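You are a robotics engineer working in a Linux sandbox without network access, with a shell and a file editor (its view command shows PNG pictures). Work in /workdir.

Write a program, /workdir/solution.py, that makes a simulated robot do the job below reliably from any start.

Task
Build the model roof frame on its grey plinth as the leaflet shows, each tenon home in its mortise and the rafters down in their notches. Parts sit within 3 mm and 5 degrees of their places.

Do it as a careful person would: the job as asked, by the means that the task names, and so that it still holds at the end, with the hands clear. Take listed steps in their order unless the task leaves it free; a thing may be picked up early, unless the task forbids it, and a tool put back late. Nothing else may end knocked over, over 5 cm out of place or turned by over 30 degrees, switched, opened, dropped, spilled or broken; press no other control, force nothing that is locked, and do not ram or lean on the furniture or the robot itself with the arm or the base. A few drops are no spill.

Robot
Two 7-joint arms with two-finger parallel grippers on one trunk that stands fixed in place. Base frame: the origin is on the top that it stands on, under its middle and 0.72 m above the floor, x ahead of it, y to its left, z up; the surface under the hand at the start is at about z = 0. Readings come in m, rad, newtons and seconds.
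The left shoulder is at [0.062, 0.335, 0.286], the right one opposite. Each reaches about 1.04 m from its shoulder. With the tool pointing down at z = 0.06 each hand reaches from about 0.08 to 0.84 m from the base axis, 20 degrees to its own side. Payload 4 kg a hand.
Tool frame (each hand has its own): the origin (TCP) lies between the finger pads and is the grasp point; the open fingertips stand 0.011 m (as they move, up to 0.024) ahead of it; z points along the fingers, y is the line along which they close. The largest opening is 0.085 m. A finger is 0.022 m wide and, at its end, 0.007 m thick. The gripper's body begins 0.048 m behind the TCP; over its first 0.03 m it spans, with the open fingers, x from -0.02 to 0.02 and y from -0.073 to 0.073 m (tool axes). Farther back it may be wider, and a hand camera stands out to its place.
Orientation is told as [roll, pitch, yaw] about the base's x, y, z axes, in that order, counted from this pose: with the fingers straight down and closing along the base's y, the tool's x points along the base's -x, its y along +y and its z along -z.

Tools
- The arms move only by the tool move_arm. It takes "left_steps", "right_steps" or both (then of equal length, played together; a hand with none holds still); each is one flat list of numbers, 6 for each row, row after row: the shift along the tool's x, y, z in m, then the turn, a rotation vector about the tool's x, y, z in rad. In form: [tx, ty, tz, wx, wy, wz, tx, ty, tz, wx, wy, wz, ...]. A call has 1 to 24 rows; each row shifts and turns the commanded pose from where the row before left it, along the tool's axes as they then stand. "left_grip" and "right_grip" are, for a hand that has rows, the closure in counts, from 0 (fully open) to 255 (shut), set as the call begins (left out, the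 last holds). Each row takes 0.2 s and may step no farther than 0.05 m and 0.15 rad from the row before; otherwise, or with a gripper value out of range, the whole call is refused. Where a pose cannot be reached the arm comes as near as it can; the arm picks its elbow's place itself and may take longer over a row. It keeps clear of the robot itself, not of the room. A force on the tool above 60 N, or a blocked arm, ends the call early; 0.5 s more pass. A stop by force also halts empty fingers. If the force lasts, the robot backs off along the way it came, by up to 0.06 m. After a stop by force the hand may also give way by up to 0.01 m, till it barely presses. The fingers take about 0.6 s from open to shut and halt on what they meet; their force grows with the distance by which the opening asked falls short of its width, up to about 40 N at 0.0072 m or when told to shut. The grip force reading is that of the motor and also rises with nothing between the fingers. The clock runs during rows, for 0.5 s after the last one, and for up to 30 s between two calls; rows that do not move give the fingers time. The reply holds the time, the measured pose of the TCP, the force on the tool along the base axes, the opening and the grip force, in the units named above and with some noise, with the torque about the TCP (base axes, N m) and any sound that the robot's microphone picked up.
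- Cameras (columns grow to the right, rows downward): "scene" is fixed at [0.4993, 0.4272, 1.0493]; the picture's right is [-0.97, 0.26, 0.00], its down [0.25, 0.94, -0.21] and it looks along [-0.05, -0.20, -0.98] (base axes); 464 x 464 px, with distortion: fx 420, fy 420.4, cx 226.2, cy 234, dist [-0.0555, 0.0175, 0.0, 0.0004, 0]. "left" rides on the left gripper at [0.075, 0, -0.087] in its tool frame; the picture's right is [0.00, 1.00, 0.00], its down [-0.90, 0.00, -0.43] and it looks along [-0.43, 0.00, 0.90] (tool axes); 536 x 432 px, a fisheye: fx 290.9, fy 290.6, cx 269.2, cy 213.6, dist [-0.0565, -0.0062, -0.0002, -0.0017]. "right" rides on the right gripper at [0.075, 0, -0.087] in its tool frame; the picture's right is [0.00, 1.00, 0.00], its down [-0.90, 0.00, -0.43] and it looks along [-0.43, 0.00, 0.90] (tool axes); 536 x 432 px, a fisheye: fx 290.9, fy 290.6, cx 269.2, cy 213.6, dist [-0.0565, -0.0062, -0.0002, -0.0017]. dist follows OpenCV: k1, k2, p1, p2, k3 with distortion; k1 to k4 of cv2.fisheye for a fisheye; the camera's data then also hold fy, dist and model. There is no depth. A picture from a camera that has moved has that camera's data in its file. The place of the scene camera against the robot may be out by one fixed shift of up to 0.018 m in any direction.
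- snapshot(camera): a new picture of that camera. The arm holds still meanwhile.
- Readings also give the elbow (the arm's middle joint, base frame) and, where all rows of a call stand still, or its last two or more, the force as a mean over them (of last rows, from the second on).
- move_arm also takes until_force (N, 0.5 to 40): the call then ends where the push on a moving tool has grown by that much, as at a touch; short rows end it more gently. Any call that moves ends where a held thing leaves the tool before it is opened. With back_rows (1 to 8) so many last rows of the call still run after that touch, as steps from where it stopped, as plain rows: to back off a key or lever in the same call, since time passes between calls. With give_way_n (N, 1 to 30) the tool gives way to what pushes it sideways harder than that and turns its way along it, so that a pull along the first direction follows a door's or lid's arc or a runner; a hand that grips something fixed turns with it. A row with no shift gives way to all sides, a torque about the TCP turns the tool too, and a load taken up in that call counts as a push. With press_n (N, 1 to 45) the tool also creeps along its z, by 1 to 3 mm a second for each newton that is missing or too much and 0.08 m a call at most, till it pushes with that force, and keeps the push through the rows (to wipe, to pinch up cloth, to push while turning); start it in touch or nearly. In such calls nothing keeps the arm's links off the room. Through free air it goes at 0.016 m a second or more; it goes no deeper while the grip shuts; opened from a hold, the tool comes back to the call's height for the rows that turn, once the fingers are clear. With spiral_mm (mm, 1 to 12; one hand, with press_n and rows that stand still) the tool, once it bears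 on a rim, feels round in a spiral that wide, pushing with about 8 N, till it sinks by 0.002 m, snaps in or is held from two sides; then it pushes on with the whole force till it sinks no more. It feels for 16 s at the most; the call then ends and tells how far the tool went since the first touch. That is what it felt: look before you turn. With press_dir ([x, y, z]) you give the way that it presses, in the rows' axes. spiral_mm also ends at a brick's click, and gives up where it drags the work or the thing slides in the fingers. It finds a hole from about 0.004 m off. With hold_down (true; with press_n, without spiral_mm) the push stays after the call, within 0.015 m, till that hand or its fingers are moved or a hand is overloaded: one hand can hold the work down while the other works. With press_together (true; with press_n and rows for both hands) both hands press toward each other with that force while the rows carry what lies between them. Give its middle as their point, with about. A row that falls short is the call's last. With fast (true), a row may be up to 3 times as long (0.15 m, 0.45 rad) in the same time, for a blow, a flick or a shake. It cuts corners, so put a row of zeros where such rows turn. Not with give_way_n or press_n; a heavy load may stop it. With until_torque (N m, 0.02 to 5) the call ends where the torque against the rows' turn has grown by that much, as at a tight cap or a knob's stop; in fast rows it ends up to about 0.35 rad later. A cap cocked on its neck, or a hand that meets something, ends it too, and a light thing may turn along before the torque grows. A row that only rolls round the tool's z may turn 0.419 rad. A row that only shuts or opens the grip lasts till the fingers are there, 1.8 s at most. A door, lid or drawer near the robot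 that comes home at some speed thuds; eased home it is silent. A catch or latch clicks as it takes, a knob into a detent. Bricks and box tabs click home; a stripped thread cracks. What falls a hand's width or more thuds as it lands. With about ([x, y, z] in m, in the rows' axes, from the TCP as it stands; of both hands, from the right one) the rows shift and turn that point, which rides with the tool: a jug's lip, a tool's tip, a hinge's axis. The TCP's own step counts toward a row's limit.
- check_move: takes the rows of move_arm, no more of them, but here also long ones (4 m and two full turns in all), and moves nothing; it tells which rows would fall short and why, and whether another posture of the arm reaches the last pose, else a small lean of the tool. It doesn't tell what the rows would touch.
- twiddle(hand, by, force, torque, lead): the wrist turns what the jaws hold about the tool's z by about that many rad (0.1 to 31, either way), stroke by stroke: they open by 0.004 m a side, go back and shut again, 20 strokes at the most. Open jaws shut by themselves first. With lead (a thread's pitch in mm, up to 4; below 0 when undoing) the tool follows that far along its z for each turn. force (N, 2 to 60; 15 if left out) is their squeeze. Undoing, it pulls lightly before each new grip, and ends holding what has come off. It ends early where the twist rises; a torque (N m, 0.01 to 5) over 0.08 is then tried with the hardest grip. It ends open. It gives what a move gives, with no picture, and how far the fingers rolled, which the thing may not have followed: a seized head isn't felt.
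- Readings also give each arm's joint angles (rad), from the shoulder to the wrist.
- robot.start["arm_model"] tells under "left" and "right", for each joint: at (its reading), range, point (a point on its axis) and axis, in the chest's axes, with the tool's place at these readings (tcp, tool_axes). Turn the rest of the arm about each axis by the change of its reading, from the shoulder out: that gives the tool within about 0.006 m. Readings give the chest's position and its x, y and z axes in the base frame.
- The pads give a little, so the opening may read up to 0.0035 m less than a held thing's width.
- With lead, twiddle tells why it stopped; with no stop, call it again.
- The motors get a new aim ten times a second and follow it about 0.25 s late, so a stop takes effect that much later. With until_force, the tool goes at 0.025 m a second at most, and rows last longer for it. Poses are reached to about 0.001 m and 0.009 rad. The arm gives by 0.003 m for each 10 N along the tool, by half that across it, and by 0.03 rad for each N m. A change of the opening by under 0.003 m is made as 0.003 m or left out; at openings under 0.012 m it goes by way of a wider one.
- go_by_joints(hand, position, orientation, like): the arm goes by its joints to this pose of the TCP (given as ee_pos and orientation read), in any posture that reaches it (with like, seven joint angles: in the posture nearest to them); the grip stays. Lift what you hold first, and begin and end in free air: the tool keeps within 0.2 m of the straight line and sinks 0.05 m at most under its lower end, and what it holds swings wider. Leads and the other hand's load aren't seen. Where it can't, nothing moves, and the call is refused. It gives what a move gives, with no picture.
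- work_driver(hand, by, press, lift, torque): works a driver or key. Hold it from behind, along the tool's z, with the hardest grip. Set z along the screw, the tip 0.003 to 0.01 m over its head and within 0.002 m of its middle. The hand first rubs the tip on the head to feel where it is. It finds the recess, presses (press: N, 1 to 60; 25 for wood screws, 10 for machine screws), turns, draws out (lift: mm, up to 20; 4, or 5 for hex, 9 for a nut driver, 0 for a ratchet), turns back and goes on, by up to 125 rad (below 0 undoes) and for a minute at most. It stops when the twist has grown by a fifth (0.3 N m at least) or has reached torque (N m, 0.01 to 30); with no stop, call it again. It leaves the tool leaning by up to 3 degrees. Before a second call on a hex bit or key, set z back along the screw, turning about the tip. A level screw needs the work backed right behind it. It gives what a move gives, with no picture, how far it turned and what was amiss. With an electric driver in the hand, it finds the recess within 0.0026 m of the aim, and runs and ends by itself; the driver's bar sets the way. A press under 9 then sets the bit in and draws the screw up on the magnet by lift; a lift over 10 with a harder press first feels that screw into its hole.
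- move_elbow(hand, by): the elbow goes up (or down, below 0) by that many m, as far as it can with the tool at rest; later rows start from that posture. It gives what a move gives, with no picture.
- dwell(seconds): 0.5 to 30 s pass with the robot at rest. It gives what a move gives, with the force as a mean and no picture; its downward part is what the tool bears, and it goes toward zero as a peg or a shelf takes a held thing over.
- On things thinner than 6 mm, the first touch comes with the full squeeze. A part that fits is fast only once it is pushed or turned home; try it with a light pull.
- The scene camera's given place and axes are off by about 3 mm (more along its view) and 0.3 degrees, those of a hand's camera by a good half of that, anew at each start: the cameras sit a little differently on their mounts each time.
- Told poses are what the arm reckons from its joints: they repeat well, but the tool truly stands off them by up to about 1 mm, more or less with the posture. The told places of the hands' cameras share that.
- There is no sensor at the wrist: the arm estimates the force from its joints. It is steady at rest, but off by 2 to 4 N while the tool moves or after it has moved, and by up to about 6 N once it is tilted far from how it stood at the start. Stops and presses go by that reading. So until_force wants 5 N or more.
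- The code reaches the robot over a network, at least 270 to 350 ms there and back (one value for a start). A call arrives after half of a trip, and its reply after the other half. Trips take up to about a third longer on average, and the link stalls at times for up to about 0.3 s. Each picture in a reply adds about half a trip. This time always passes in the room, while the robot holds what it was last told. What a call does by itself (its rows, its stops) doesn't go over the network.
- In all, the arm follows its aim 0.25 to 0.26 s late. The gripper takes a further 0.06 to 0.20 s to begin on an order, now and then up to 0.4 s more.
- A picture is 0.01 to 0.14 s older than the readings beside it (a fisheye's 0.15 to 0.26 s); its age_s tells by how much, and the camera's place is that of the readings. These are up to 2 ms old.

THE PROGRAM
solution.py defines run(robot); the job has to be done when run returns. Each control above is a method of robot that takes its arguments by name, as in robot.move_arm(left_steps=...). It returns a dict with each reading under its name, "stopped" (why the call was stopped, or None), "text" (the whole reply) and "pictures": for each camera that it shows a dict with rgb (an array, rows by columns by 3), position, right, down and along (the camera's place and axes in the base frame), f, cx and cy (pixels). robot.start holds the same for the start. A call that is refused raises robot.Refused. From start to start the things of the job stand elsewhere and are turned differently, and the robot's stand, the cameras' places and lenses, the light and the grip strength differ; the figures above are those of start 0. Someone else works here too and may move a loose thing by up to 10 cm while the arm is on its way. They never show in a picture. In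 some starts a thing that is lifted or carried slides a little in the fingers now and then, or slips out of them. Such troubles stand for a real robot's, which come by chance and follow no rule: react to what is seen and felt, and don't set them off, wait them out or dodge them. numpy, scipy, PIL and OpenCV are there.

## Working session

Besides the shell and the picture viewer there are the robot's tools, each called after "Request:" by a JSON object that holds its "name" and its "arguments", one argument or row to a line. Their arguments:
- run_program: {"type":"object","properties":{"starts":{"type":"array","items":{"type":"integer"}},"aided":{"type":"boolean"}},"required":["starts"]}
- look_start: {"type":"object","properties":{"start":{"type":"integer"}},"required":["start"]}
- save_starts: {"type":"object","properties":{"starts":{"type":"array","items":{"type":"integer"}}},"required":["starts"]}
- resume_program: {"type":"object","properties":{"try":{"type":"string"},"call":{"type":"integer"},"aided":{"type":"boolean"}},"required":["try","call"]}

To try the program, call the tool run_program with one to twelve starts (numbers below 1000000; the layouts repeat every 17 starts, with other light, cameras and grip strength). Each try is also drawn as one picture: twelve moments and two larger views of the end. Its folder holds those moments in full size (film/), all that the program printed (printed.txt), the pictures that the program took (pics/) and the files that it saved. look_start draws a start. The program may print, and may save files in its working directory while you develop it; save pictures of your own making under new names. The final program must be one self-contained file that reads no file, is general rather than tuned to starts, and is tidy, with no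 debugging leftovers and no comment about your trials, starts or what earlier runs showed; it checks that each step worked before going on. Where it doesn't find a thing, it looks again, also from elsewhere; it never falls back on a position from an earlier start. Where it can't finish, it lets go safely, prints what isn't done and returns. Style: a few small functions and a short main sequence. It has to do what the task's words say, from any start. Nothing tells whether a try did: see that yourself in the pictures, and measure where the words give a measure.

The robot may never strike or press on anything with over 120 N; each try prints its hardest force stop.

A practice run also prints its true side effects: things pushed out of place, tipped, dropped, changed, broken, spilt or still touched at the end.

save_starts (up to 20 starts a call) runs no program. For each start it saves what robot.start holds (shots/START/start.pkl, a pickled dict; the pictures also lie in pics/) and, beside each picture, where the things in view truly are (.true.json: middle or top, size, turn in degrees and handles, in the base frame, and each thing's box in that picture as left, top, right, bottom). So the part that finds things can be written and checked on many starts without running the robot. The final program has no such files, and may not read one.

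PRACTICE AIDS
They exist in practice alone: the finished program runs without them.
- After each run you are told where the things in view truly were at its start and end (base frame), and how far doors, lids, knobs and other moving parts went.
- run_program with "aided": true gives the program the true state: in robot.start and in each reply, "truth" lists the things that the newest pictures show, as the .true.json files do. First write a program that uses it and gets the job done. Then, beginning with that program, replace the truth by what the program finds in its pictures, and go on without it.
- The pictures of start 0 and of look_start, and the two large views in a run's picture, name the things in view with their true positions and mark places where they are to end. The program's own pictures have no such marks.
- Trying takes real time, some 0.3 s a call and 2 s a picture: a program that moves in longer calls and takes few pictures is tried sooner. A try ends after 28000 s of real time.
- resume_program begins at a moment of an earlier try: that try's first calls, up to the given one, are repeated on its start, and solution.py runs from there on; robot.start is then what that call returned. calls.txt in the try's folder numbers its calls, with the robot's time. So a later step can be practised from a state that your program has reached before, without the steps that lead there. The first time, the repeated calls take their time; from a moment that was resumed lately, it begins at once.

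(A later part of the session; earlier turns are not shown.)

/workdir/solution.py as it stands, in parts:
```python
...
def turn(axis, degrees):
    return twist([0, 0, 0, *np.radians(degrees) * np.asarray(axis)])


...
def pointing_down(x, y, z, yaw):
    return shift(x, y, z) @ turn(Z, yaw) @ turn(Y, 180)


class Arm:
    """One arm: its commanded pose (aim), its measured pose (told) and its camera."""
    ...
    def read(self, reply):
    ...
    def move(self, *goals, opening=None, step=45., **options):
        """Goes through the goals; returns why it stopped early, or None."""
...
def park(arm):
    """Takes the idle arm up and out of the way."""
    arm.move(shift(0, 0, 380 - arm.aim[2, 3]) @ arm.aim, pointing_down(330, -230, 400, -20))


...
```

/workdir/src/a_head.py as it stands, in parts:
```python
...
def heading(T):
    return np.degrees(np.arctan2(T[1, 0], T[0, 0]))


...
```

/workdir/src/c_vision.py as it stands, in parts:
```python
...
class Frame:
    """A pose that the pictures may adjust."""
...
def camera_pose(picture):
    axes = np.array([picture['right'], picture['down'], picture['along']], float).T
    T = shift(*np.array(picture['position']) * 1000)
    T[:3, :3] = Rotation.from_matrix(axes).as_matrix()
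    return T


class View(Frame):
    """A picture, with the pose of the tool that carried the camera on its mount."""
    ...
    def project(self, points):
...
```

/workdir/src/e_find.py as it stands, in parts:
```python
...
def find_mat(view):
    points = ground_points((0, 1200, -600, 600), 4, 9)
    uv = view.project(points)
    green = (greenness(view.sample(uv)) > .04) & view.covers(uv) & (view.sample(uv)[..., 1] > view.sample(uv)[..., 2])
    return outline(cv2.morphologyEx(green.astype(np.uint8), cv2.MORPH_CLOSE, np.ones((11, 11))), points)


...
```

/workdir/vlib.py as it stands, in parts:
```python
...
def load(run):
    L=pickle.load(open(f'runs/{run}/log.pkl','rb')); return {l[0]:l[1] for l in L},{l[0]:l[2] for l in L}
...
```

Request:
{"name": "run_program", "arguments": {
  "starts": [135,56,58,61]
}}

```text
start 135: the program ran to its end; ended at 455 s after 195 calls; force stops 0; side effects: none; picture: runs/036_start135/film.png
truly, at the start (base frame, m): model plinth middle [0.569, 0.165, 0.02], turned 177.0 degrees; long model post middle [0.37, 0.278, 0.067], turned 177.0 degrees; long model post middle [0.322, 0.28, 0.067], turned 177.0 degrees; long model post middle [0.274, 0.283, 0.067], turned 177.0 degrees; long model post middle [0.373, 0.326, 0.067], turned 177.0 degrees; model tie beam middle [0.667, 0.296, 0.017], turned -93.0 degrees; short model post middle [0.325, 0.328, 0.048], turned 177.0 degrees; model tie beam middle [0.506, 0.327, 0.017], turned -61.0 degrees; short model post middle [0.277, 0.331, 0.048], turned 177.0 degrees; notched model beam middle [0.775, 0.178, 0.017], turned -93.0 degrees; notched model beam middle [0.823, 0.175, 0.017], turned -93.0 degrees; notched model beam middle [0.921,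 0.14, 0.015], turned 74.0 degrees; model rafter pair middle [0.386, 0.148, 0.067], turned 177.0 degrees; model rafter pair middle [0.34, 0.15, 0.067], turned 177.0 degrees; model rafter pair middle [0.294, 0.153, 0.067], turned 177.0 degrees; model rafter pair middle [0.248, 0.156, 0.067], turned 177.0 degrees
truly, at the end (base frame, m): model plinth middle [0.569, 0.165, 0.02], turned 177.0 degrees; long model post middle [0.657, 0.215, 0.076], turned -3.0 degrees; long model post middle [0.488, 0.225, 0.076], turned -3.0 degrees; long model post middle [0.481, 0.115, 0.076], turned 87.0 degrees; long model post middle [0.651, 0.105, 0.076], turned 87.0 degrees; model tie beam middle [0.667, 0.296, 0.017], turned -93.0 degrees; short model post middle [0.325, 0.328, 0.048], turned 177.0 degrees; model tie beam middle [0.506, 0.327, 0.017], turned -61.0 degrees; short model post middle [0.277, 0.331, 0.048], turned 177.0 degrees; notched model beam middle [0.775, 0.178, 0.017], turned -93.0 degrees; notched model beam middle [0.823, 0.175, 0.017], turned -93.0 degrees; notched model beam middle [0.921, 0.14, 0.015], turned 74.0 degrees; model rafter pair middle [0.386, 0.148, 0.067], turned 177.0 degrees; model rafter pair middle [0.34, 0.15, 0.067], turned 177.0 degrees; model rafter pair middle [0.294, 0.153, 0.067], turned 177.0 degrees; model rafter pair middle [0.248, 0.156, 0.067], turned 177.0 degrees
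drops {0: 9, 2: 10, 3: 5}
Trouble: emulated slip at [0.4926, 0.2505, 0.1679]
Trouble: emulated slip at [0.4909, 0.2242, 0.1527]
Trouble: it is not known how the long post lies
Trouble: emulated slip at [0.277, 0.2822, 0.1574]
aborted
real 939 cpu 296 calls 195 pics 68

start 56: the program ran to its end; ended at 414 s after 191 calls; force stops 0; side effects: none; picture: runs/036_start56/film.png
truly, at the start (base frame, m): model plinth middle [0.557, 0.184, 0.02], turned 177.0 degrees; long model post middle [0.358, 0.296, 0.067], turned 177.0 degrees; long model post middle [0.31, 0.298, 0.067], turned 177.0 degrees; long model post middle [0.262, 0.3, 0.067], turned 177.0 degrees; long model post middle [0.36, 0.344, 0.067], turned 177.0 degrees; model tie beam middle [0.654, 0.317, 0.017], turned -93.0 degrees; short model post middle [0.312, 0.346, 0.048], turned 177.0 degrees; model tie beam middle [0.472, 0.326, 0.017], turned -93.0 degrees; short model post middle [0.264, 0.348, 0.048], turned 177.0 degrees; notched model beam middle [0.763, 0.199, 0.017], turned -93.0 degrees; notched model beam middle [0.811, 0.197, 0.017], turned -93.0 degrees; notched model beam middle [0.887, 0.236, 0.017], turned 103.0 degrees; model rafter pair middle [0.374, 0.166, 0.067], turned 177.0 degrees; model rafter pair middle [0.328, 0.168, 0.067], turned 177.0 degrees; model rafter pair middle [0.282, 0.17, 0.067], turned 177.0 degrees; model rafter pair middle [0.236, 0.173, 0.067], turned 177.0 degrees
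truly, at the end (base frame, m): model plinth middle [0.557, 0.184, 0.02], turned 177.0 degrees; long model post middle [0.645, 0.235, 0.076], turned 177.0 degrees; long model post middle [0.476, 0.244, 0.076], turned -3.0 degrees; long model post middle [0.47, 0.134, 0.076], turned 177.0 degrees; long model post middle [0.64, 0.125, 0.076], turned 177.0 degrees; model tie beam middle [0.654, 0.317, 0.017], turned -93.0 degrees; short model post middle [0.312, 0.346, 0.048], turned 177.0 degrees; model tie beam middle [0.472, 0.326, 0.017], turned -93.0 degrees; short model post middle [0.264, 0.348, 0.048], turned 177.0 degrees; notched model beam middle [0.763, 0.199, 0.017], turned -93.0 degrees; notched model beam middle [0.811, 0.197, 0.017], turned -93.0 degrees; notched model beam middle [0.887, 0.236, 0.017], turned 103.0 degrees; model rafter pair middle [0.374, 0.166, 0.067], turned 177.0 degrees; model rafter pair middle [0.328, 0.168, 0.067], turned 177.0 degrees; model rafter pair middle [0.282, 0.17, 0.067], turned 177.0 degrees; model rafter pair middle [0.236, 0.173, 0.067], turned 177.0 degrees
drops {0: 5, 2: 12, 3: 8}
Trouble: emulated slip at [0.3595, 0.3427, 0.1524]
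Trouble: emulated slip at [0.4772, 0.2432, 0.1309]
Trouble: it is not known how the long post lies
Trouble: emulated slip at [0.2678, 0.3002, 0.2279]
aborted
real 751 cpu 175 calls 191 pics 68

start 58: the program ran to its end; ended at 993 s after 381 calls; force stops 0; side effects: none; picture: runs/036_start58/film.png
truly, at the start (base frame, m): model plinth middle [0.491, 0.164, 0.02], turned 177.0 degrees; long model post middle [0.291, 0.276, 0.067], turned 177.0 degrees; long model post middle [0.243, 0.279, 0.067], turned 177.0 degrees; long model post middle [0.195, 0.281, 0.067], turned 177.0 degrees; long model post middle [0.294, 0.324, 0.067], turned 177.0 degrees; model tie beam middle [0.588, 0.296, 0.017], turned -93.0 degrees; short model post middle [0.246, 0.326, 0.048], turned 177.0 degrees; model tie beam middle [0.406, 0.306, 0.017], turned -93.0 degrees; short model post middle [0.198, 0.329, 0.048], turned 177.0 degrees; notched model beam middle [0.697, 0.178, 0.017], turned -93.0 degrees; notched model beam middle [0.745, 0.176, 0.017], turned -93.0 degrees; notched model beam middle [0.867, 0.216, 0.014], turned 112.0 degrees; model rafter pair middle [0.307, 0.146, 0.067], turned 177.0 degrees; model rafter pair middle [0.261, 0.148, 0.067], turned 177.0 degrees; model rafter pair middle [0.215, 0.151, 0.067], turned 177.0 degrees; model rafter pair middle [0.17, 0.153, 0.067], turned 177.0 degrees
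truly, at the end (base frame, m): model plinth middle [0.491, 0.164, 0.02], turned 177.0 degrees; long model post middle [0.579, 0.214, 0.076], turned 177.0 degrees; long model post middle [0.409, 0.223, 0.076], turned -3.0 degrees; long model post middle [0.403, 0.113, 0.076], turned -3.0 degrees; long model post middle [0.573, 0.105, 0.076], turned 177.0 degrees; model tie beam middle [0.588, 0.296, 0.017], turned -93.0 degrees; short model post middle [0.246, 0.326, 0.048], turned 177.0 degrees; model tie beam middle [0.406, 0.306, 0.017], turned -93.0 degrees; short model post middle [0.198, 0.329, 0.048], turned 177.0 degrees; notched model beam middle [0.697, 0.178, 0.017], turned -93.0 degrees; notched model beam middle [0.745, 0.176, 0.017], turned -93.0 degrees; notched model beam middle [0.868, 0.216, 0.014], turned 112.0 degrees; model rafter pair middle [0.307, 0.146, 0.067], turned 177.0 degrees; model rafter pair middle [0.261, 0.146, 0.067], turned 177.0 degrees; model rafter pair middle [0.215, 0.151, 0.067], turned 177.0 degrees; model rafter pair middle [0.17, 0.153, 0.067], turned 177.0 degrees
drops {1: 15, 2: 7, 3: 10}
Trouble: emulated slip at [0.5035, 0.1565, 0.1536]
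Trouble: it is not known how the long post lies
Trouble: emulated slip at [0.2912, 0.2644, 0.151]
Trouble: it is not known how the long post lies
Trouble: emulated slip at [0.2741, 0.2249, 0.2244]
Trouble: no long post that can be taken
aborted
real 2243 cpu 1020 calls 381 pics 135

start 61: the program ran to its end; ended at 548 s after 217 calls; force stops 0; side effects: none; picture: runs/036_start61/film.png
truly, at the start (base frame, m): model plinth middle [0.493, 0.184, 0.02], turned 178.0 degrees; long model post middle [0.291, 0.29, 0.067], turned 178.0 degrees; long model post middle [0.243, 0.292, 0.067], turned 178.0 degrees; long model post middle [0.195, 0.293, 0.067], turned 178.0 degrees; long model post middle [0.293, 0.338, 0.067], turned 178.0 degrees; model tie beam middle [0.577, 0.311, 0.017], turned 86.0 degrees; short model post middle [0.245, 0.34, 0.048], turned 178.0 degrees; model tie beam middle [0.405, 0.323, 0.017], turned -92.0 degrees; short model post middle [0.197, 0.341, 0.048], turned 178.0 degrees; notched model beam middle [0.699, 0.203, 0.017], turned -92.0 degrees; notched model beam middle [0.747, 0.201, 0.017], turned -92.0 degrees; notched model beam middle [0.827, 0.128, 0.017], turned -79.0 degrees; model rafter pair middle [0.311, 0.161, 0.067], turned 178.0 degrees; model rafter pair middle [0.265, 0.162, 0.067], turned 178.0 degrees; model rafter pair middle [0.219, 0.163, 0.067], turned 178.0 degrees; model rafter pair middle [0.173, 0.165, 0.067], turned 178.0 degrees
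truly, at the end (base frame, m): model plinth middle [0.494, 0.183, 0.02], turned 178.0 degrees; long model post middle [0.58, 0.236, 0.076], turned 178.0 degrees; long model post middle [0.41, 0.241, 0.076], turned 178.0 degrees; long model post middle [0.407, 0.131, 0.076], turned -92.0 degrees; long model post middle [0.577, 0.126, 0.076], turned -2.0 degrees; model tie beam middle [0.577, 0.311, 0.017], turned 86.0 degrees; short model post middle [0.245, 0.34, 0.048], turned 178.0 degrees; model tie beam middle [0.405, 0.323, 0.017], turned -92.0 degrees; short model post middle [0.197, 0.341, 0.048], turned 178.0 degrees; notched model beam middle [0.699, 0.203, 0.017], turned -92.0 degrees; notched model beam middle [0.747, 0.201, 0.017], turned -92.0 degrees; notched model beam middle [0.827, 0.128, 0.017], turned -79.0 degrees; model rafter pair middle [0.311, 0.161, 0.067], turned 178.0 degrees; model rafter pair middle [0.265, 0.162, 0.067], turned 178.0 degrees; model rafter pair middle [0.219, 0.163, 0.067], turned 178.0 degrees; model rafter pair middle [0.173, 0.165, 0.067], turned 178.0 degrees
drops {1: 3, 2: 12, 3: 15}
Trouble: emulated slip at [0.2954, 0.3382, 0.1218]
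Trouble: it is not known how the long post lies
Trouble: emulated slip at [0.4182, 0.2407, 0.1287]
Trouble: it is not known how the long post lies
Trouble: emulated slip at [0.4176, 0.131, 0.2259]
aborted
real 1117 cpu 383 calls 217 pics 77
```

```bash
cd /workdir && cp keep_final3.py solution.py; for s in 135 56 58 61; do echo == $s; python - <<E
import re
n=0
for l in open('runs/036_start$s/debug.txt'):
    if re.match(r'    \d+ \[',l): n+=1; continue
    if l.startswith(('  destination','Trouble','  rest','  !!','  elbow')) :
        if n: print('     attempts',n); n=0
        print(re.sub(r'\s+',' ',l)[:130])
print('     attempts',n)
E
done
```

```text
== 135
 elbow 28.082180414721734 [ 35. 25. 73. 83. -23. 89. -143.] 
 elbow 7.182180414721756 [ 21. 17. 46. 83. -12. 85. -155.] [ 0.58 0.55 -0.07 0.06 0.03 0. ] 
 destination [657. 215.2 76.3] [-0. 0.1 -3.4] hold [ 0. -0.7 28.9] [-0.1 -0.3 90. ] 
Trouble: emulated slip at [0.4926, 0.2505, 0.1679] 
 elbow 24.640572948934505 [ 38. 37. 45. 86. -27. 69. -75.] 
 elbow 7.640572948934505 [ 28. 33. 28. 85. -16. 66. -84.] [ 0.15 0.11 -0.07 0.05 -0.04 0.09] 
 destination [657.2 215. 76.6] [ 0. -0. 86.7] hold [ 0.1 -0.2 30.6] [ 0.4 -0.3 -0.1] 
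     attempts 4
 destination [650.8 105.1 76.6] [ 0. -0. 86.7] hold [-0.6 0.1 30.4] [-0.7 -0.5 0. ] 
     attempts 4
 destination [487.5 224.9 76.8] [ 0. 0. -3.3] hold [ 3.6 0.3 30. ] [ 0.6 -10.8 179.9] 
Trouble: emulated slip at [0.4909, 0.2242, 0.1527] 
 rest 121.2 [557.8 167.6 59.2] [ 65. -0. 176.7] hold [ 3.4 -0. 30.5] [ 0. -10. 180.] 
Trouble: it is not known how the long post lies 
 destination [487.5 225. 76.7] [ 0.1 0.1 86.6] hold [-19.9 0.1 29.6] [ -0.1 49.7 180. ] 
     attempts 3
 elbow 55.33673859143022 [ 69. 59. 51. 82. 3. 77. -114.] 
 elbow 6.336738591430162 [ 54. 51. 20. 81. 25. 81. -134.] [-0.19 -0.32 0.64 0.06 -0.04 -0.03] 
 destination [481. 115.2 76.9] [-0.1 0.1 -3.4] hold [ 3.8 -0.1 30.7] [ -0.6 -10.3 -179.9] 
Trouble: emulated slip at [0.277, 0.2822, 0.1574] 
 destination [480.9 115. 76.7] [ 0.1 0. 86.6] hold [ 0.5 0. 30.8] [-0.3 0.1 0.1] 
     attempts 3
== 56
 destination [644.5 234.7 76.5] [ 0.1 0.1 -2.9] hold [-0. -1.1 29. ] [ 0. -1. 90.] 
Trouble: emulated slip at [0.3595, 0.3427, 0.1524] 
 destination [644.4 234.8 76.8] [ 0.1 0.1 -2.9] hold [-0.1 -0.1 29.4] [-0. -0.4 90. ] 
     attempts 4
 destination [638.9 124.9 76.6] [ 0.1 0.1 -2.9] hold [ 0.1 -1. 30.7] [ 0.6 -1.4 89.9] 
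     attempts 3
 destination [474.7 243.3 77. ] [ 0.1 0.1 -2.9] hold [ 2.5 -0.2 29.9] [ -0.6 -10.2 -179.9] 
Trouble: emulated slip at [0.4772, 0.2432, 0.1309] 
 rest 95.5 [507. 188.9 59.3] [ 64.9 -0.1 177.1] hold [ 3.7 -0. 30. ] [ 0. -10. 180.] 
Trouble: it is not known how the long post lies 
 destination [474.9 243.8 77. ] [-0. 0.1 -2.9] hold [ 0.2 -21. 30.2] [ -0.4 50.1 -90.5] 
     attempts 4
 destination [469.2 134. 77. ] [-0. 0.1 -2.9] hold [ 6.2 0.2 29.8] [ 0.8 -20. 179.7] 
Trouble: emulated slip at [0.2678, 0.3002, 0.2279] 
 destination [469. 133.8 76.7] [ 0.1 0. -2.9] hold [ 6.1 -0.1 29.9] [ -0.3 -19.6 -179.9] 
     attempts 3
== 58
 elbow 28.417843012102367 [ -4. 51. -40. 61. 31. 77. 51.] 
 elbow 11.317843012102344 [ 2. 48. -25. 61. 19. 74. 58.] [-0.03 -0.38 -0.39 0.01 -0.04 -0.02] 
 destination [578.6 214.9 76.6] [ 0. -0. -3.] hold [ 2.9 0.1 30.9] [ -0.5 -10.2 -179.8] 
     attempts 4
 destination [572.9 105. 76.5] [ 0. -0. -3.] hold [ 0.1 -3.6 30.7] [ -0.5 -10.4 90.2] 
Trouble: emulated slip at [0.5035, 0.1565, 0.1536] 
 rest 90.6 [491.2 161.5 59. ] [ 0. 65. -93.] hold [-0. -3. 30.] [ 0. -10. 90.] 
Trouble: it is not known how the long post lies 
 destination [572.8 105.1 76.7] [ 0. 0. -93.] hold [20.3 -0.2 30.1] [-0.1 50.2 0.1] 
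     attempts 3
 destination [408.8 223.9 76.7] [ 0. -0. -3.] hold [ 8. 0.2 28.6] [ -0.2 -21.2 -179.9] 
Trouble: emulated slip at [0.2912, 0.2644, 0.151] 
 rest 83.9 [486.5 164.9 59.2] [-65. -0. -3.] hold [ 6. -0. 29.2] [ 0. -19.8 180. ] 
Trouble: it is not known how the long post lies 
 destination [408.9 224. 76.8] [-0. -0.1 87. ] hold [18.1 -0.3 36.1] [ 0.3 37. 0.2] 
     attempts 4
 elbow 96.6869905263502 [-62. 50. -68. 115. 8. 45. 89.] 
 elbow 8.786990526350223 [-37. 32. -25. 116. -32. 53. 131.] [ 0.42 0.23 0.12 -0. 0.06 0.06] 
 destination [403.1 114.2 76.6] [ 0.1 -0. -3. ] hold [10. 0.4 28. ] [ 0.4 -31. 179.9] 
Trouble: emulated slip at [0.2741, 0.2249, 0.2244] 
Trouble: no long post that can be taken 
 elbow 34.77134779779192 [ 0. 55. -45. 55. 36. 82. 47.] 
 elbow 6.671347797791896 [ 9. 50. -21. 56. 16. 77. 57.] [ 0.89 0.43 0.15 0.15 0.07 -0.04] 
 destination [403.1 114.1 76.6] [-0. -0.1 -3. ] hold [ -0.3 -24.5 24.5] [ 0.4 62.3 -89.6] 
 !! 284 764.1 ['left hand out of reach, approached as far as the arm can: row 3 (row 3: the arm would meet the other arm; short by
Trouble: out of reach 
 !! 286 766.2 ['left hand out of reach, approached as far as the arm can: row 1 (row 1: the arm would meet the other arm; short by
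 !! 289 769.2 ['left hand out of reach, approached as far as the arm can: row 1 (row 1: the arm would meet the other arm; short by
 !! 290 770.2 ['left hand out of reach, approached as far as the arm can: row 1 (row 1: the arm would meet the other arm; short by
 !! 291 771.2 ['left hand out of reach, approached as far as the arm can: row 1 (row 1: the arm would meet the other arm; short by
 !! 292 772.2 ['left hand out of reach, approached as far as the arm can: row 1 (row 1: the arm would meet the other arm; short by
 !! 293 773.2 ['left hand out of reach, approached as far as the arm can: row 1 (row 1: the arm would meet the other arm; short by
 !! 294 774.3 ['left hand out of reach, approached as far as the arm can: row 1 (row 1: the arm would meet the other arm; short by
 !! 295 775.3 ['left hand out of reach, approached as far as the arm can: row 1 (row 1: the arm would meet the other arm; short by
 destination [402.8 114.3 76.3] [ 0.1 -0.1 -3. ] hold [ -0.3 -24.4 25. ] [ -0. 61. -90.] 
 !! 318 846.8 ['left hand out of reach, approached as far as the arm can: row 12 (row 12: the arm would meet the other arm; short 
Trouble: out of reach 
 !! 320 848.8 ['left hand out of reach, approached as far as the arm can: row 1 (row 1: the arm would meet the other arm; short by
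 !! 323 851.9 ['left hand out of reach, approached as far as the arm can: row 1 (row 1: the arm would meet the other arm; short by
 !! 324 852.9 ['left hand out of reach, approached as far as the arm can: row 1 (row 1: the arm would meet the other arm; short by
 !! 325 853.9 ['left hand out of reach, approached as far as the arm can: row 1 (row 1: the arm would meet the other arm; short by
 !! 326 854.9 ['left hand out of reach, approached as far as the arm can: row 1 (row 1: the arm would meet the other arm; short by
 !! 327 855.9 ['left hand out of reach, approached as far as the arm can: row 1 (row 1: the arm would meet the other arm; short by
 !! 328 856.9 ['left hand out of reach, approached as far as the arm can: row 1 (row 1: the arm would meet the other arm; short by
 !! 329 858.0 ['left hand out of reach, approached as far as the arm can: row 1 (row 1: the arm would meet the other arm; short by
 rest 74.1 [656.2 138.8 18. ] [-90. -0. 176.8] hold [ -0.3 -24.4 25. ] [ -0. 61. -90.1] 
 destination [402.9 114.2 76.4] [ 0.1 -0. -3. ] hold [ 0. -19.6 3.8] [ -0.4 -53.8 90.3] 
     attempts 4
== 61
 elbow 30.90041087757379 [ -3. 56. -44. 52. 36. 83. 50.] 
 elbow 6.900410877573677 [ 4. 52. -24. 53. 19. 79. 58.] [ 0.2 0.31 -0.71 0.04 0.07 -0.11] 
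 elbow 27.362049862675576 [ -6. 52. -41. 60. 32. 78. 52.] 
 elbow 8.262049862675553 [ 1. 48. -24. 60. 18. 75. 59.] [-0.04 -0.04 -0.11 -0.19 0.15 0.04] 
 destination [579.8 236.2 76.7] [ 0. 0. -1.6] hold [ 2.9 0.2 30.6] [ 0.3 -10.9 180. ] 
     attempts 3
Trouble: emulated slip at [0.2954, 0.3382, 0.1218] 
 rest 90.5 [481.9 185.9 59.2] [ 65. -0. 178.4] hold [ 3.7 -0. 30.1] [ 0. -10.2 180. ] 
Trouble: it is not known how the long post lies 
 destination [576.9 126.2 76.6] [-0. 0.1 88.3] hold [-20.2 0. 30.5] [ -0.2 49.4 179.8] 
     attempts 4
 destination [410.2 241. 76.4] [-0.1 -0. -1.7] hold [ 7.8 0.2 27.9] [ 0.3 -21.6 180. ] 
Trouble: emulated slip at [0.4182, 0.2407, 0.1287] 
 rest 94.2 [499.9 171.5 59. ] [ 65. -0.1 -46.7] hold [ 6.2 -0. 29.3] [ 0. -19.9 180. ] 
Trouble: it is not known how the long post lies 
 destination [410.1 241. 76.5] [ 0. -0.1 -91.7] hold [-16.8 0.1 33.4] [ 0.1 40. -179.9] 
 elbow 28.295705832546332 [ 30. 53. -32. 109. 80. 78. 19.] 
 elbow 5.495705832546378 [ 42. 49. -15. 110. 73. 66. 23.] [ 0.06 -0.06 -0.2 0.12 -0.16 -0.08] 
     attempts 3
 elbow 34.3563852817573 [-54. 39. -46. 115. -16. 48. 116.] 
 elbow 5.456385281757207 [-37. 31. -20. 115. -34. 55. 134.] [-0.08 0. -0.08 0.06 0.02 -0.02] 
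 destination [407. 131.1 76.7] [-0.1 -0. -1.7] hold [11.1 0.2 28.4] [ 0.2 -31.4 180. ] 
Trouble: emulated slip at [0.4176, 0.131, 0.2259] 
 destination [407. 131.3 77.1] [ -0. -0.3 -91.7] hold [22.8 -0.2 22.7] [ 1.1 67.7 1. ] 
     attempts 3
```

```bash
cd /workdir && grep -h "!! 284\|!! 318" runs/036_start58/debug.txt | cut -c100-300; python - <<'E'
import pickle,numpy as np
from PIL import Image
o=Image.new('RGB',(6*268,3*216))
for i in range(17):
    s=pickle.load(open('shots/%d/start.pkl'%i,'rb')); print(i,s['right_ee_pos'],np.degrees(s['right_joint angles']).round(),s['chest position'])
    o.paste(Image.fromarray(s['pictures']['right']['rgb']).resize((268,216)),(i%6*268,i//6*216))
o.save('v.png')
E
```

```text
uld meet the other arm; short by 0.004 m and 0.052 rad)'] [ 89.  90. 113.  80. -36. 108. -50.] 0.018 [0.3839, 0.1121, 0.2174]
would meet the other arm; short by 0.014 m and 0.122 rad)'] [  53.   43.   -3.   80.   27.  100. -140.] 0.018 [0.3793, 0.1105, 0.2198]
0 [0.3716, 0.0626, 0.2565] [ 52.  28.   1.  78.  -0.  73. 129.] [0.0002, -0.0001, 0.2858]
1 [0.4519, 0.0853, 0.2865] [ 47.  38.  -0.  56.   0.  86. 133.] [0.0001, -0.0, 0.2858]
2 [0.3714, 0.0602, 0.3015] [ 53.  27.   3.  73.  -1.  81. 130.] [0.0001, -0.0, 0.2858]
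3 [0.3693, 0.0707, 0.3642] [ 53.  27.   1.  61.  -0.  92. 128.] [-0.0001, -0.0001, 0.2857]
4 [0.3763, 0.0045, 0.2804] [ 46.  22.  -0.  84.   0.  74. 133.] [0.0, 0.0, 0.2856]
5 [0.3753, 0.0281, 0.3617] [ 50.  23.   2.  68.  -1.  89. 132.] [0.0001, -0.0001, 0.2858]
6 [0.3763, 0.0008, 0.2912] [ 44.  21.  -4.  83.   1.  76. 133.] [-0.0, -0.0002, 0.2858]
7 [0.3711, 0.0613, 0.234] [ 51.  29.  -1.  81.   1.  70. 128.] [-0.0001, -0.0, 0.2857]
8 [0.371, 0.0616, 0.2343] [ 51.  29.  -1.  81.   1.  70. 128.] [-0.0001, 0.0, 0.2857]
9 [0.3749, 0.0351, 0.3127] [ 50.  24.   2.  75.  -1.  81. 131.] [-0.0001, 0.0001, 0.2857]
10 [0.371, 0.0628, 0.3384] [ 52.  26.   1.  66.  -1.  87. 129.] [-0.0, 0.0001, 0.2859]
11 [0.3752, 0.0253, 0.2994] [ 48.  23.   0.  78.  -0.  78. 132.] [-0.0, -0.0001, 0.2859]
12 [0.375, 0.0282, 0.2911] [ 49.  24.   0.  79.  -0.  77. 131.] [-0.0003, 0.0001, 0.2858]
13 [0.3727, 0.0517, 0.2641] [ 52.  27.   3.  79.  -1.  74. 131.] [-0.0001, 0.0003, 0.2858]
14 [0.3734, 0.0446, 0.2747] [ 50.  26.   1.  79.  -0.  75. 130.] [-0.0, -0.0001, 0.286]
15 [0.3757, 0.0155, 0.3219] [ 47.  22.   0.  76.   0.  82. 133.] [0.0001, 0.0001, 0.2859]
16 [0.3753, -0.0243, 0.3198] [ 41.  18.  -5.  82.   1.  80. 135.] [0.0001, -0.0001, 0.2858]
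```

View /workdir/v.png

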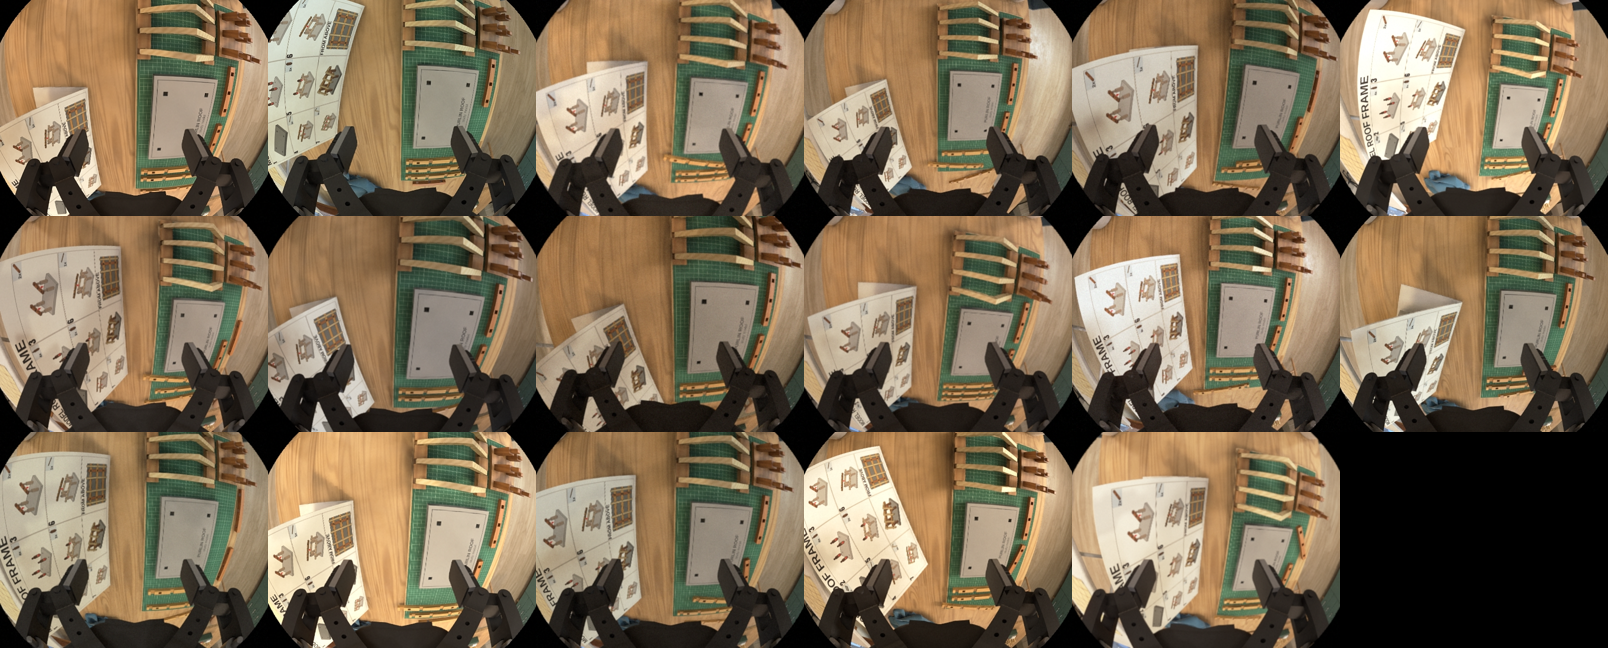

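```bash
cd /workdir; cat shots/0/pics/000_scene.true.json 2>/dev/null | python -c "import json,sys; d=json.load(sys.stdin); print(str(d)[:300]); print([t.get('name') for t in (d if isinstance(d,list) else d.get('things',[]))])"; cat src/*.py | grep -v '# dbg$' | sed 's/^     \([a-z]\)/    \1/' > solution.py; cat >> solution.py <<'E'
def run(robot):
    a=Arm(robot,'right'); park(a)
    for T in (pointing_down(330,-280,420,90)@turn(Y,-60), pointing_down(330,-230,400,-20)):
        print(a.move(T)); robot.snapshot(camera='right')
    l=Arm(robot,'left')
    for T in (pointing_down(500,250,400,-270)@turn(Y,60),pointing_down(700,150,150,-270)@turn(Y,60)):
        print(l.move(T)); robot.snapshot(camera='left')
E
```

```text
{'time_s': 0.0, 'things': [{'name': 'model plinth', 'centre': [0.496, 0.188, 0.02], 'size': [0.256, 0.168, 0.022], 'yaw': 180.0, 'tilt': 0, 'foot_top_z': [0.009, 0.031], 'box': [142, 183, 257, 273]}, {'name': 'long model post', 'centre': [0.292, 0.29, 0.067], 'size': [0.018, 0.018, 0.111], 'yaw': 18
['model plinth', 'long model post', 'long model post', 'long model post', 'long model post', 'model tie beam', 'short model post', 'model tie beam', 'short model post', 'notched model beam', 'notched model beam', 'notched model beam', 'model rafter pair', 'model rafter pair', 'model rafter pair', 'model rafter pair']
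```

Request:
{"name": "resume_program", "arguments": {
  "try": "036_start58",
  "call": 1
}}

```text
start 58: the program crashed; ended at 3 s after 0 calls; force stops 0; side effects: none; picture: runs/037_start58/film.png
truly, at the start (base frame, m): model plinth middle [0.491, 0.164, 0.02], turned 177.0 degrees; long model post middle [0.291, 0.276, 0.067], turned 177.0 degrees; long model post middle [0.243, 0.279, 0.067], turned 177.0 degrees; long model post middle [0.195, 0.281, 0.067], turned 177.0 degrees; long model post middle [0.294, 0.324, 0.067], turned 177.0 degrees; model tie beam middle [0.588, 0.296, 0.017], turned -93.0 degrees; short model post middle [0.246, 0.326, 0.048], turned 177.0 degrees; model tie beam middle [0.406, 0.306, 0.017], turned -93.0 degrees; short model post middle [0.198, 0.329, 0.048], turned 177.0 degrees; notched model beam middle [0.697, 0.178, 0.017], turned -93.0 degrees; notched model beam middle [0.745, 0.176, 0.017], turned -93.0 degrees; notched model beam middle [0.867, 0.216, 0.014], turned 112.0 degrees; model rafter pair middle [0.307, 0.146, 0.067], turned 177.0 degrees; model rafter pair middle [0.261, 0.148, 0.067], turned 177.0 degrees; model rafter pair middle [0.215, 0.151, 0.067], turned 177.0 degrees; model rafter pair middle [0.17, 0.153, 0.067], turned 177.0 degrees
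truly, at the end (base frame, m): model plinth middle [0.491, 0.164, 0.02], turned 177.0 degrees; long model post middle [0.291, 0.276, 0.067], turned 177.0 degrees; long model post middle [0.243, 0.279, 0.067], turned 177.0 degrees; long model post middle [0.195, 0.281, 0.067], turned 177.0 degrees; long model post middle [0.294, 0.324, 0.067], turned 177.0 degrees; model tie beam middle [0.588, 0.296, 0.017], turned -93.0 degrees; short model post middle [0.246, 0.326, 0.048], turned 177.0 degrees; model tie beam middle [0.406, 0.306, 0.017], turned -93.0 degrees; short model post middle [0.198, 0.329, 0.048], turned 177.0 degrees; notched model beam middle [0.697, 0.178, 0.017], turned -93.0 degrees; notched model beam middle [0.745, 0.176, 0.017], turned -93.0 degrees; notched model beam middle [0.867, 0.216, 0.014], turned 112.0 degrees; model rafter pair middle [0.307, 0.146, 0.067], turned 177.0 degrees; model rafter pair middle [0.261, 0.148, 0.067], turned 177.0 degrees; model rafter pair middle [0.215, 0.151, 0.067], turned 177.0 degrees; model rafter pair middle [0.17, 0.153, 0.067], turned 177.0 degrees
Traceback (most recent call last):
  File "solution.py", line 1621, in run
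    a=Arm(robot,'right'); park(a)
  File "solution.py", line 411, in __init__
    self.mount = Frame(inv(self.told) @ camera_pose(robot.start['pictures'][side]))
                                                    ~~~~~~~~~~~~~~~~~~~~~~~^^^^^^
KeyError: 'right'
```

```bash
cd /workdir && cat src/*.py | grep -v '# dbg$' | sed 's/^     \([a-z]\)/    \1/' > solution.py; cat >> solution.py <<'E'
def run(robot):
    import pickle
    class R:
        start=pickle.load(open('/workdir/shots/7/start.pkl','rb')); Refused=robot.Refused
        def __getattr__(s,n): return getattr(robot,n)
    a=Arm(R(),'right'); a.read(robot.start); a.aim=a.told
    for T in (pointing_down(330,-280,420,90)@turn(Y,60), pointing_down(330,-230,400,-20)):
        print(a.move(T)); robot.snapshot(camera='right')
    l=Arm(R(),'left'); l.read(robot.start); l.aim=l.told
    for T in (pointing_down(500,250,400,-270)@turn(Y,70),pointing_down(650,150,150,-270)@turn(Y,70)):
        print(l.move(T)); robot.snapshot(camera='left')
E
```

```text
(no output)
```

Request:
{"name": "resume_program", "arguments": {
  "try": "036_start58",
  "call": 1
}}

```text
start 58: the program ran to its end; ended at 34 s after 11 calls; force stops 0; side effects: none; picture: runs/038_start58/film.png
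truly, at the start (base frame, m): model plinth middle [0.491, 0.164, 0.02], turned 177.0 degrees; long model post middle [0.291, 0.276, 0.067], turned 177.0 degrees; long model post middle [0.243, 0.279, 0.067], turned 177.0 degrees; long model post middle [0.195, 0.281, 0.067], turned 177.0 degrees; long model post middle [0.294, 0.324, 0.067], turned 177.0 degrees; model tie beam middle [0.588, 0.296, 0.017], turned -93.0 degrees; short model post middle [0.246, 0.326, 0.048], turned 177.0 degrees; model tie beam middle [0.406, 0.306, 0.017], turned -93.0 degrees; short model post middle [0.198, 0.329, 0.048], turned 177.0 degrees; notched model beam middle [0.697, 0.178, 0.017], turned -93.0 degrees; notched model beam middle [0.745, 0.176, 0.017], turned -93.0 degrees; notched model beam middle [0.867, 0.216, 0.014], turned 112.0 degrees; model rafter pair middle [0.307, 0.146, 0.067], turned 177.0 degrees; model rafter pair middle [0.261, 0.148, 0.067], turned 177.0 degrees; model rafter pair middle [0.215, 0.151, 0.067], turned 177.0 degrees; model rafter pair middle [0.17, 0.153, 0.067], turned 177.0 degrees
truly, at the end (base frame, m): model plinth middle [0.491, 0.164, 0.02], turned 177.0 degrees; long model post middle [0.291, 0.276, 0.067], turned 177.0 degrees; long model post middle [0.243, 0.279, 0.067], turned 177.0 degrees; long model post middle [0.195, 0.281, 0.067], turned 177.0 degrees; long model post middle [0.294, 0.324, 0.067], turned 177.0 degrees; model tie beam middle [0.588, 0.296, 0.017], turned -93.0 degrees; short model post middle [0.246, 0.326, 0.048], turned 177.0 degrees; model tie beam middle [0.406, 0.306, 0.017], turned -93.0 degrees; short model post middle [0.198, 0.329, 0.048], turned 177.0 degrees; notched model beam middle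 [0.697, 0.178, 0.017], turned -93.0 degrees; notched model beam middle [0.745, 0.176, 0.017], turned -93.0 degrees; notched model beam middle [0.867, 0.216, 0.014], turned 112.0 degrees; model rafter pair middle [0.307, 0.146, 0.067], turned 177.0 degrees; model rafter pair middle [0.261, 0.148, 0.067], turned 177.0 degrees; model rafter pair middle [0.215, 0.151, 0.067], turned 177.0 degrees; model rafter pair middle [0.17, 0.153, 0.067], turned 177.0 degrees
None
None
None
None
```

```bash
cd /workdir && cp keep_final3.py solution.py; ls runs/038_start58/pics; python - <<'E'
from PIL import Image
import glob
ims=[Image.open(f) for f in sorted(glob.glob('runs/038_start58/pics/*.png'))[-4:]]
w,h=536,432
o=Image.new('RGB',(2*w,2*h))
for i,im in enumerate(ims): o.paste(im,(i%2*w,i//2*h))
o.save('v.png')
E
```

```text
005_right.json
005_right.png
009_right.json
009_right.png
013_left.json
013_left.png
016_left.json
016_left.png
```

View /workdir/v.png

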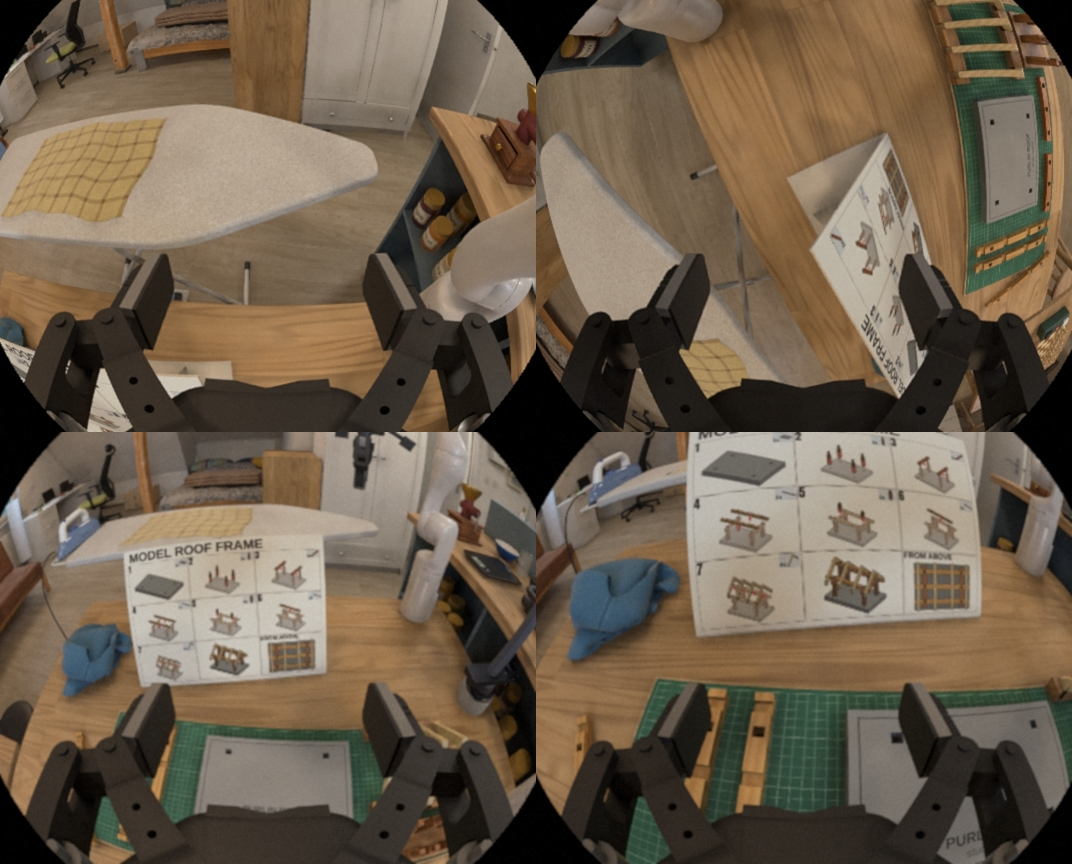

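```bash
cd /workdir && grep -n -A22 "def hand_boxes" src/*.py | cut -d- -f3- ; grep -n -A12 "def box(\|def distance\|def wire" src/b_shapes.py | cut -d- -f2-; grep -n -A32 "^class View" src/c_vision.py | cut -d- -f2- | head -60; python - <<'E'
import pickle,numpy as np
from PIL import Image
o=Image.new('RGB',(6*232,3*232))
for i in range(17):
    s=pickle.load(open('shots/%d/start.pkl'%i,'rb'))
    o.paste(Image.fromarray(s['pictures']['scene']['rgb']).resize((232,232)),(i%6*232,i//6*232))
o.save('v.png')
E
```

```text
src/b_shapes.py:108:def hand_boxes(opening):
    """The camera, then the gripper, in the tool's frame."""
    tip, inner = fingertip(opening), opening / 2
    boxes = [box((83, 0, -100), (40, 44, 40)), box((-42, 0, -103), (28, 40, 46)),
             box((0, 0, -74), (40, 134 + opening / 5, 46)), box((0, 0, -200), (84, 84, 215))]
    for s in (-1, 1):
        boxes += [box((0, s * (inner + 3.8), tip - 19), (22, 7.6, 38)),
                  box((0, s * (inner + 7.3), tip - 25), (18, 14.6, 38)),
                  box((0, s * (inner + 12), tip - 50), (34, 26, 20)),
                  box((0, s * (inner + 50) / 2, tip - 69), (38, 50 - inner + opening / 2, 20))]
    return boxes


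def placed(T, boxes):
    return [(T @ frame, half) for frame, half in boxes]


def hidden(points, eye, boxes):
    """Which points lie behind or inside any of the boxes, seen from the eye."""
    out = np.zeros(len(points), bool)
    for frame, half in boxes:
        start = (points - frame[:3, 3]) @ frame[:3, :3]
        ray = (eye - frame[:3, 3]) @ frame[:3, :3] - start + 1e-9
6:def box(centre, size, pitch=0.):
    return shift(*centre) @ turn(Y, pitch), np.array(size, float) / 2


10:def wire(boxes, step=9.):
    """Points along the edges of the boxes."""
    points = []
    for (frame, half), axis in itertools.product(boxes, range(3)):
        ticks = [np.linspace(-h, h, 2 + int(2 * h / step) * (i == axis)) for i, h in enumerate(half)]
        points.append(apply(frame, np.stack(np.meshgrid(*ticks), -1).reshape(-1, 3)))
    return np.unique(np.vstack(points), axis=0)


def prism(outline, width):
    """Edges (start, end, normals of both faces, concave) of an anticlockwise x-z outline drawn out along y."""
    corners = [np.array([x, 0., z]) for x, z in outline]
    sides = [b - a for a, b in zip(corners, corners[1:] + corners[:1])]
27:class View(Frame):
    """A picture, with the pose of the tool that carried the camera on its mount."""

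    def __init__(self, picture, tool, mount, opening=None):
        self.lens, self.told, self.T, self.mount = picture, tool, tool, mount
        self.rgb = np.ascontiguousarray(picture['rgb'], np.uint8)
        self.light = np.float32(self.rgb) ** 2
        self.hand = [] if opening is None else hand_boxes(opening)[1:]
        self.fisheye = picture.get('model') == 'fisheye'

    def camera(self):
        return self.T @ self.mount.T

    def pose_of(self, part):
        return self.T @ part.T if part.held else part.T

    def project(self, points):
        x, y, z = np.moveaxis(apply(inv(self.camera()), points), -1, 0)
        k = self.lens.get('dist', np.zeros(5))
        if self.fisheye:
            r = np.hypot(x, y) + 1e-9
            angle = np.minimum(np.arctan2(r, z), 1.4)
            scale = angle * np.polyval(np.r_[k[3::-1], 1], angle ** 2) / r
            u, v = x * scale, y * scale
        else:
            x, y = x / z, y / z
            r2 = x * x + y * y
            scale = np.polyval([k[4], k[1], k[0], 1], r2)
            u = x * scale + 2 * k[2] * x * y + k[3] * (r2 + 2 * x * x)
            v = y * scale + 2 * k[3] * x * y + k[2] * (r2 + 2 * y * y)
        f = self.lens['f']
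        return np.stack([u * f + self.lens['cx'], v * self.lens.get('fy', f) + self.lens['cy']], -1)
```

View /workdir/v.png

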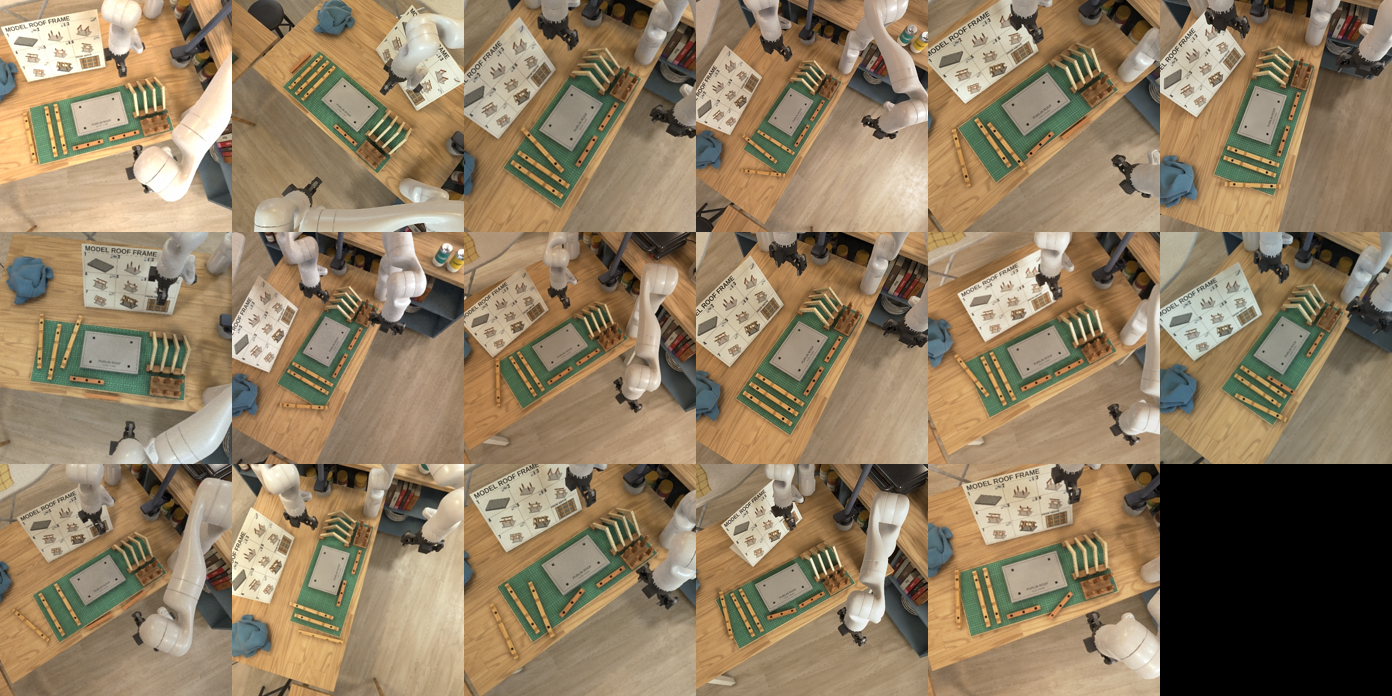

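```bash
cd /workdir && cat > t60.py <<'E'
from dev import *
import json
from scipy.optimize import least_squares
def V(n):
    d=json.load(open('runs/038_start58/pics/%s.json'%n)); d['rgb']=np.zeros((432,536,3),np.uint8); return View(d,np.eye(4),Frame(camera_pose(d)))
A,B,C=V('009_right'),V('013_left'),V('016_left')
for name,obs in dict(top=[(A,(810-536,248)),(B,(324,536-432))],foot=[(A,(888-536,133)),(B,(327,671-432)),(C,(981-536,615-432))]).items():
    r=least_squares(lambda p:np.concatenate([v.project(p)-uv for v,uv in obs]),[400,-100,50]); print(name,r.x,r.fun)
tiles=[]
for i in range(17):
    s=pickle.load(open('shots/%d/start.pkl'%i,'rb')); p=s['pictures']['scene']; v=View(p,np.eye(4),Frame(camera_pose(p)))
    g=np.stack(np.meshgrid(np.arange(0,1000,4.),np.arange(200,-300,-4.),[0]),-1)[:,:,0]; uv=v.project(g).astype(np.float32)
    im=cv2.remap(v.rgb,uv[...,0],uv[...,1],cv2.INTER_LINEAR); im[50]=(255,0,0); im[75]=(0,0,255); tiles.append(im)
    m=find_mat(v); print(i,m[0][:2,3],round(heading(m[0])),np.round(m[1:]),end=' | ')
tiles.append(tiles[0]*0)
cv2.imwrite('v.png',np.vstack([np.hstack(tiles[k:k+6]) for k in (0,6,12)])[...,::-1])
E
python t60.py
```

```text
top [ 392.67 -248.16  264.13] [ 0.07 -0.78 -1.32 -1.19]
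foot [376.36 -96.44   9.6 ] [-0.16 -0.69 -1.11  0.7   0.23 -0.65]
0 [506.18 203.65] -1 [678. 287.] | 1 [557.32 223.74] -1 [677. 288.] | 2 [511.19 219.7 ] -2 [677. 288.] | 3 [511.66 199.39] 0 [673. 285.] | 4 [485.58 199.27] -3 [677. 288.] | 5 [554.31 211.42] -3 [681. 290.] | 6 [519.57 206.54] 0 [673. 287.] | 7 [495.56 193.28] -3 [674. 286.] | 8 [471.15 218.75] 2 [675. 286.] | 9 [562.8 196.4] -4 [677. 288.] | 10 [495.55 218.27] -1 [677. 287.] | 11 [505.22 202.38] 0 [677. 288.] | 12 [488. 200.] 0 [680. 288.] | 13 [508.37 217.8 ] -2 [674. 286.] | 14 [479.79 202.85] 0 [673. 286.] | 15 [505.93 195.78] -1 [674. 288.] | 16 [563.67 196.58] -3 [681. 289.] | 
```

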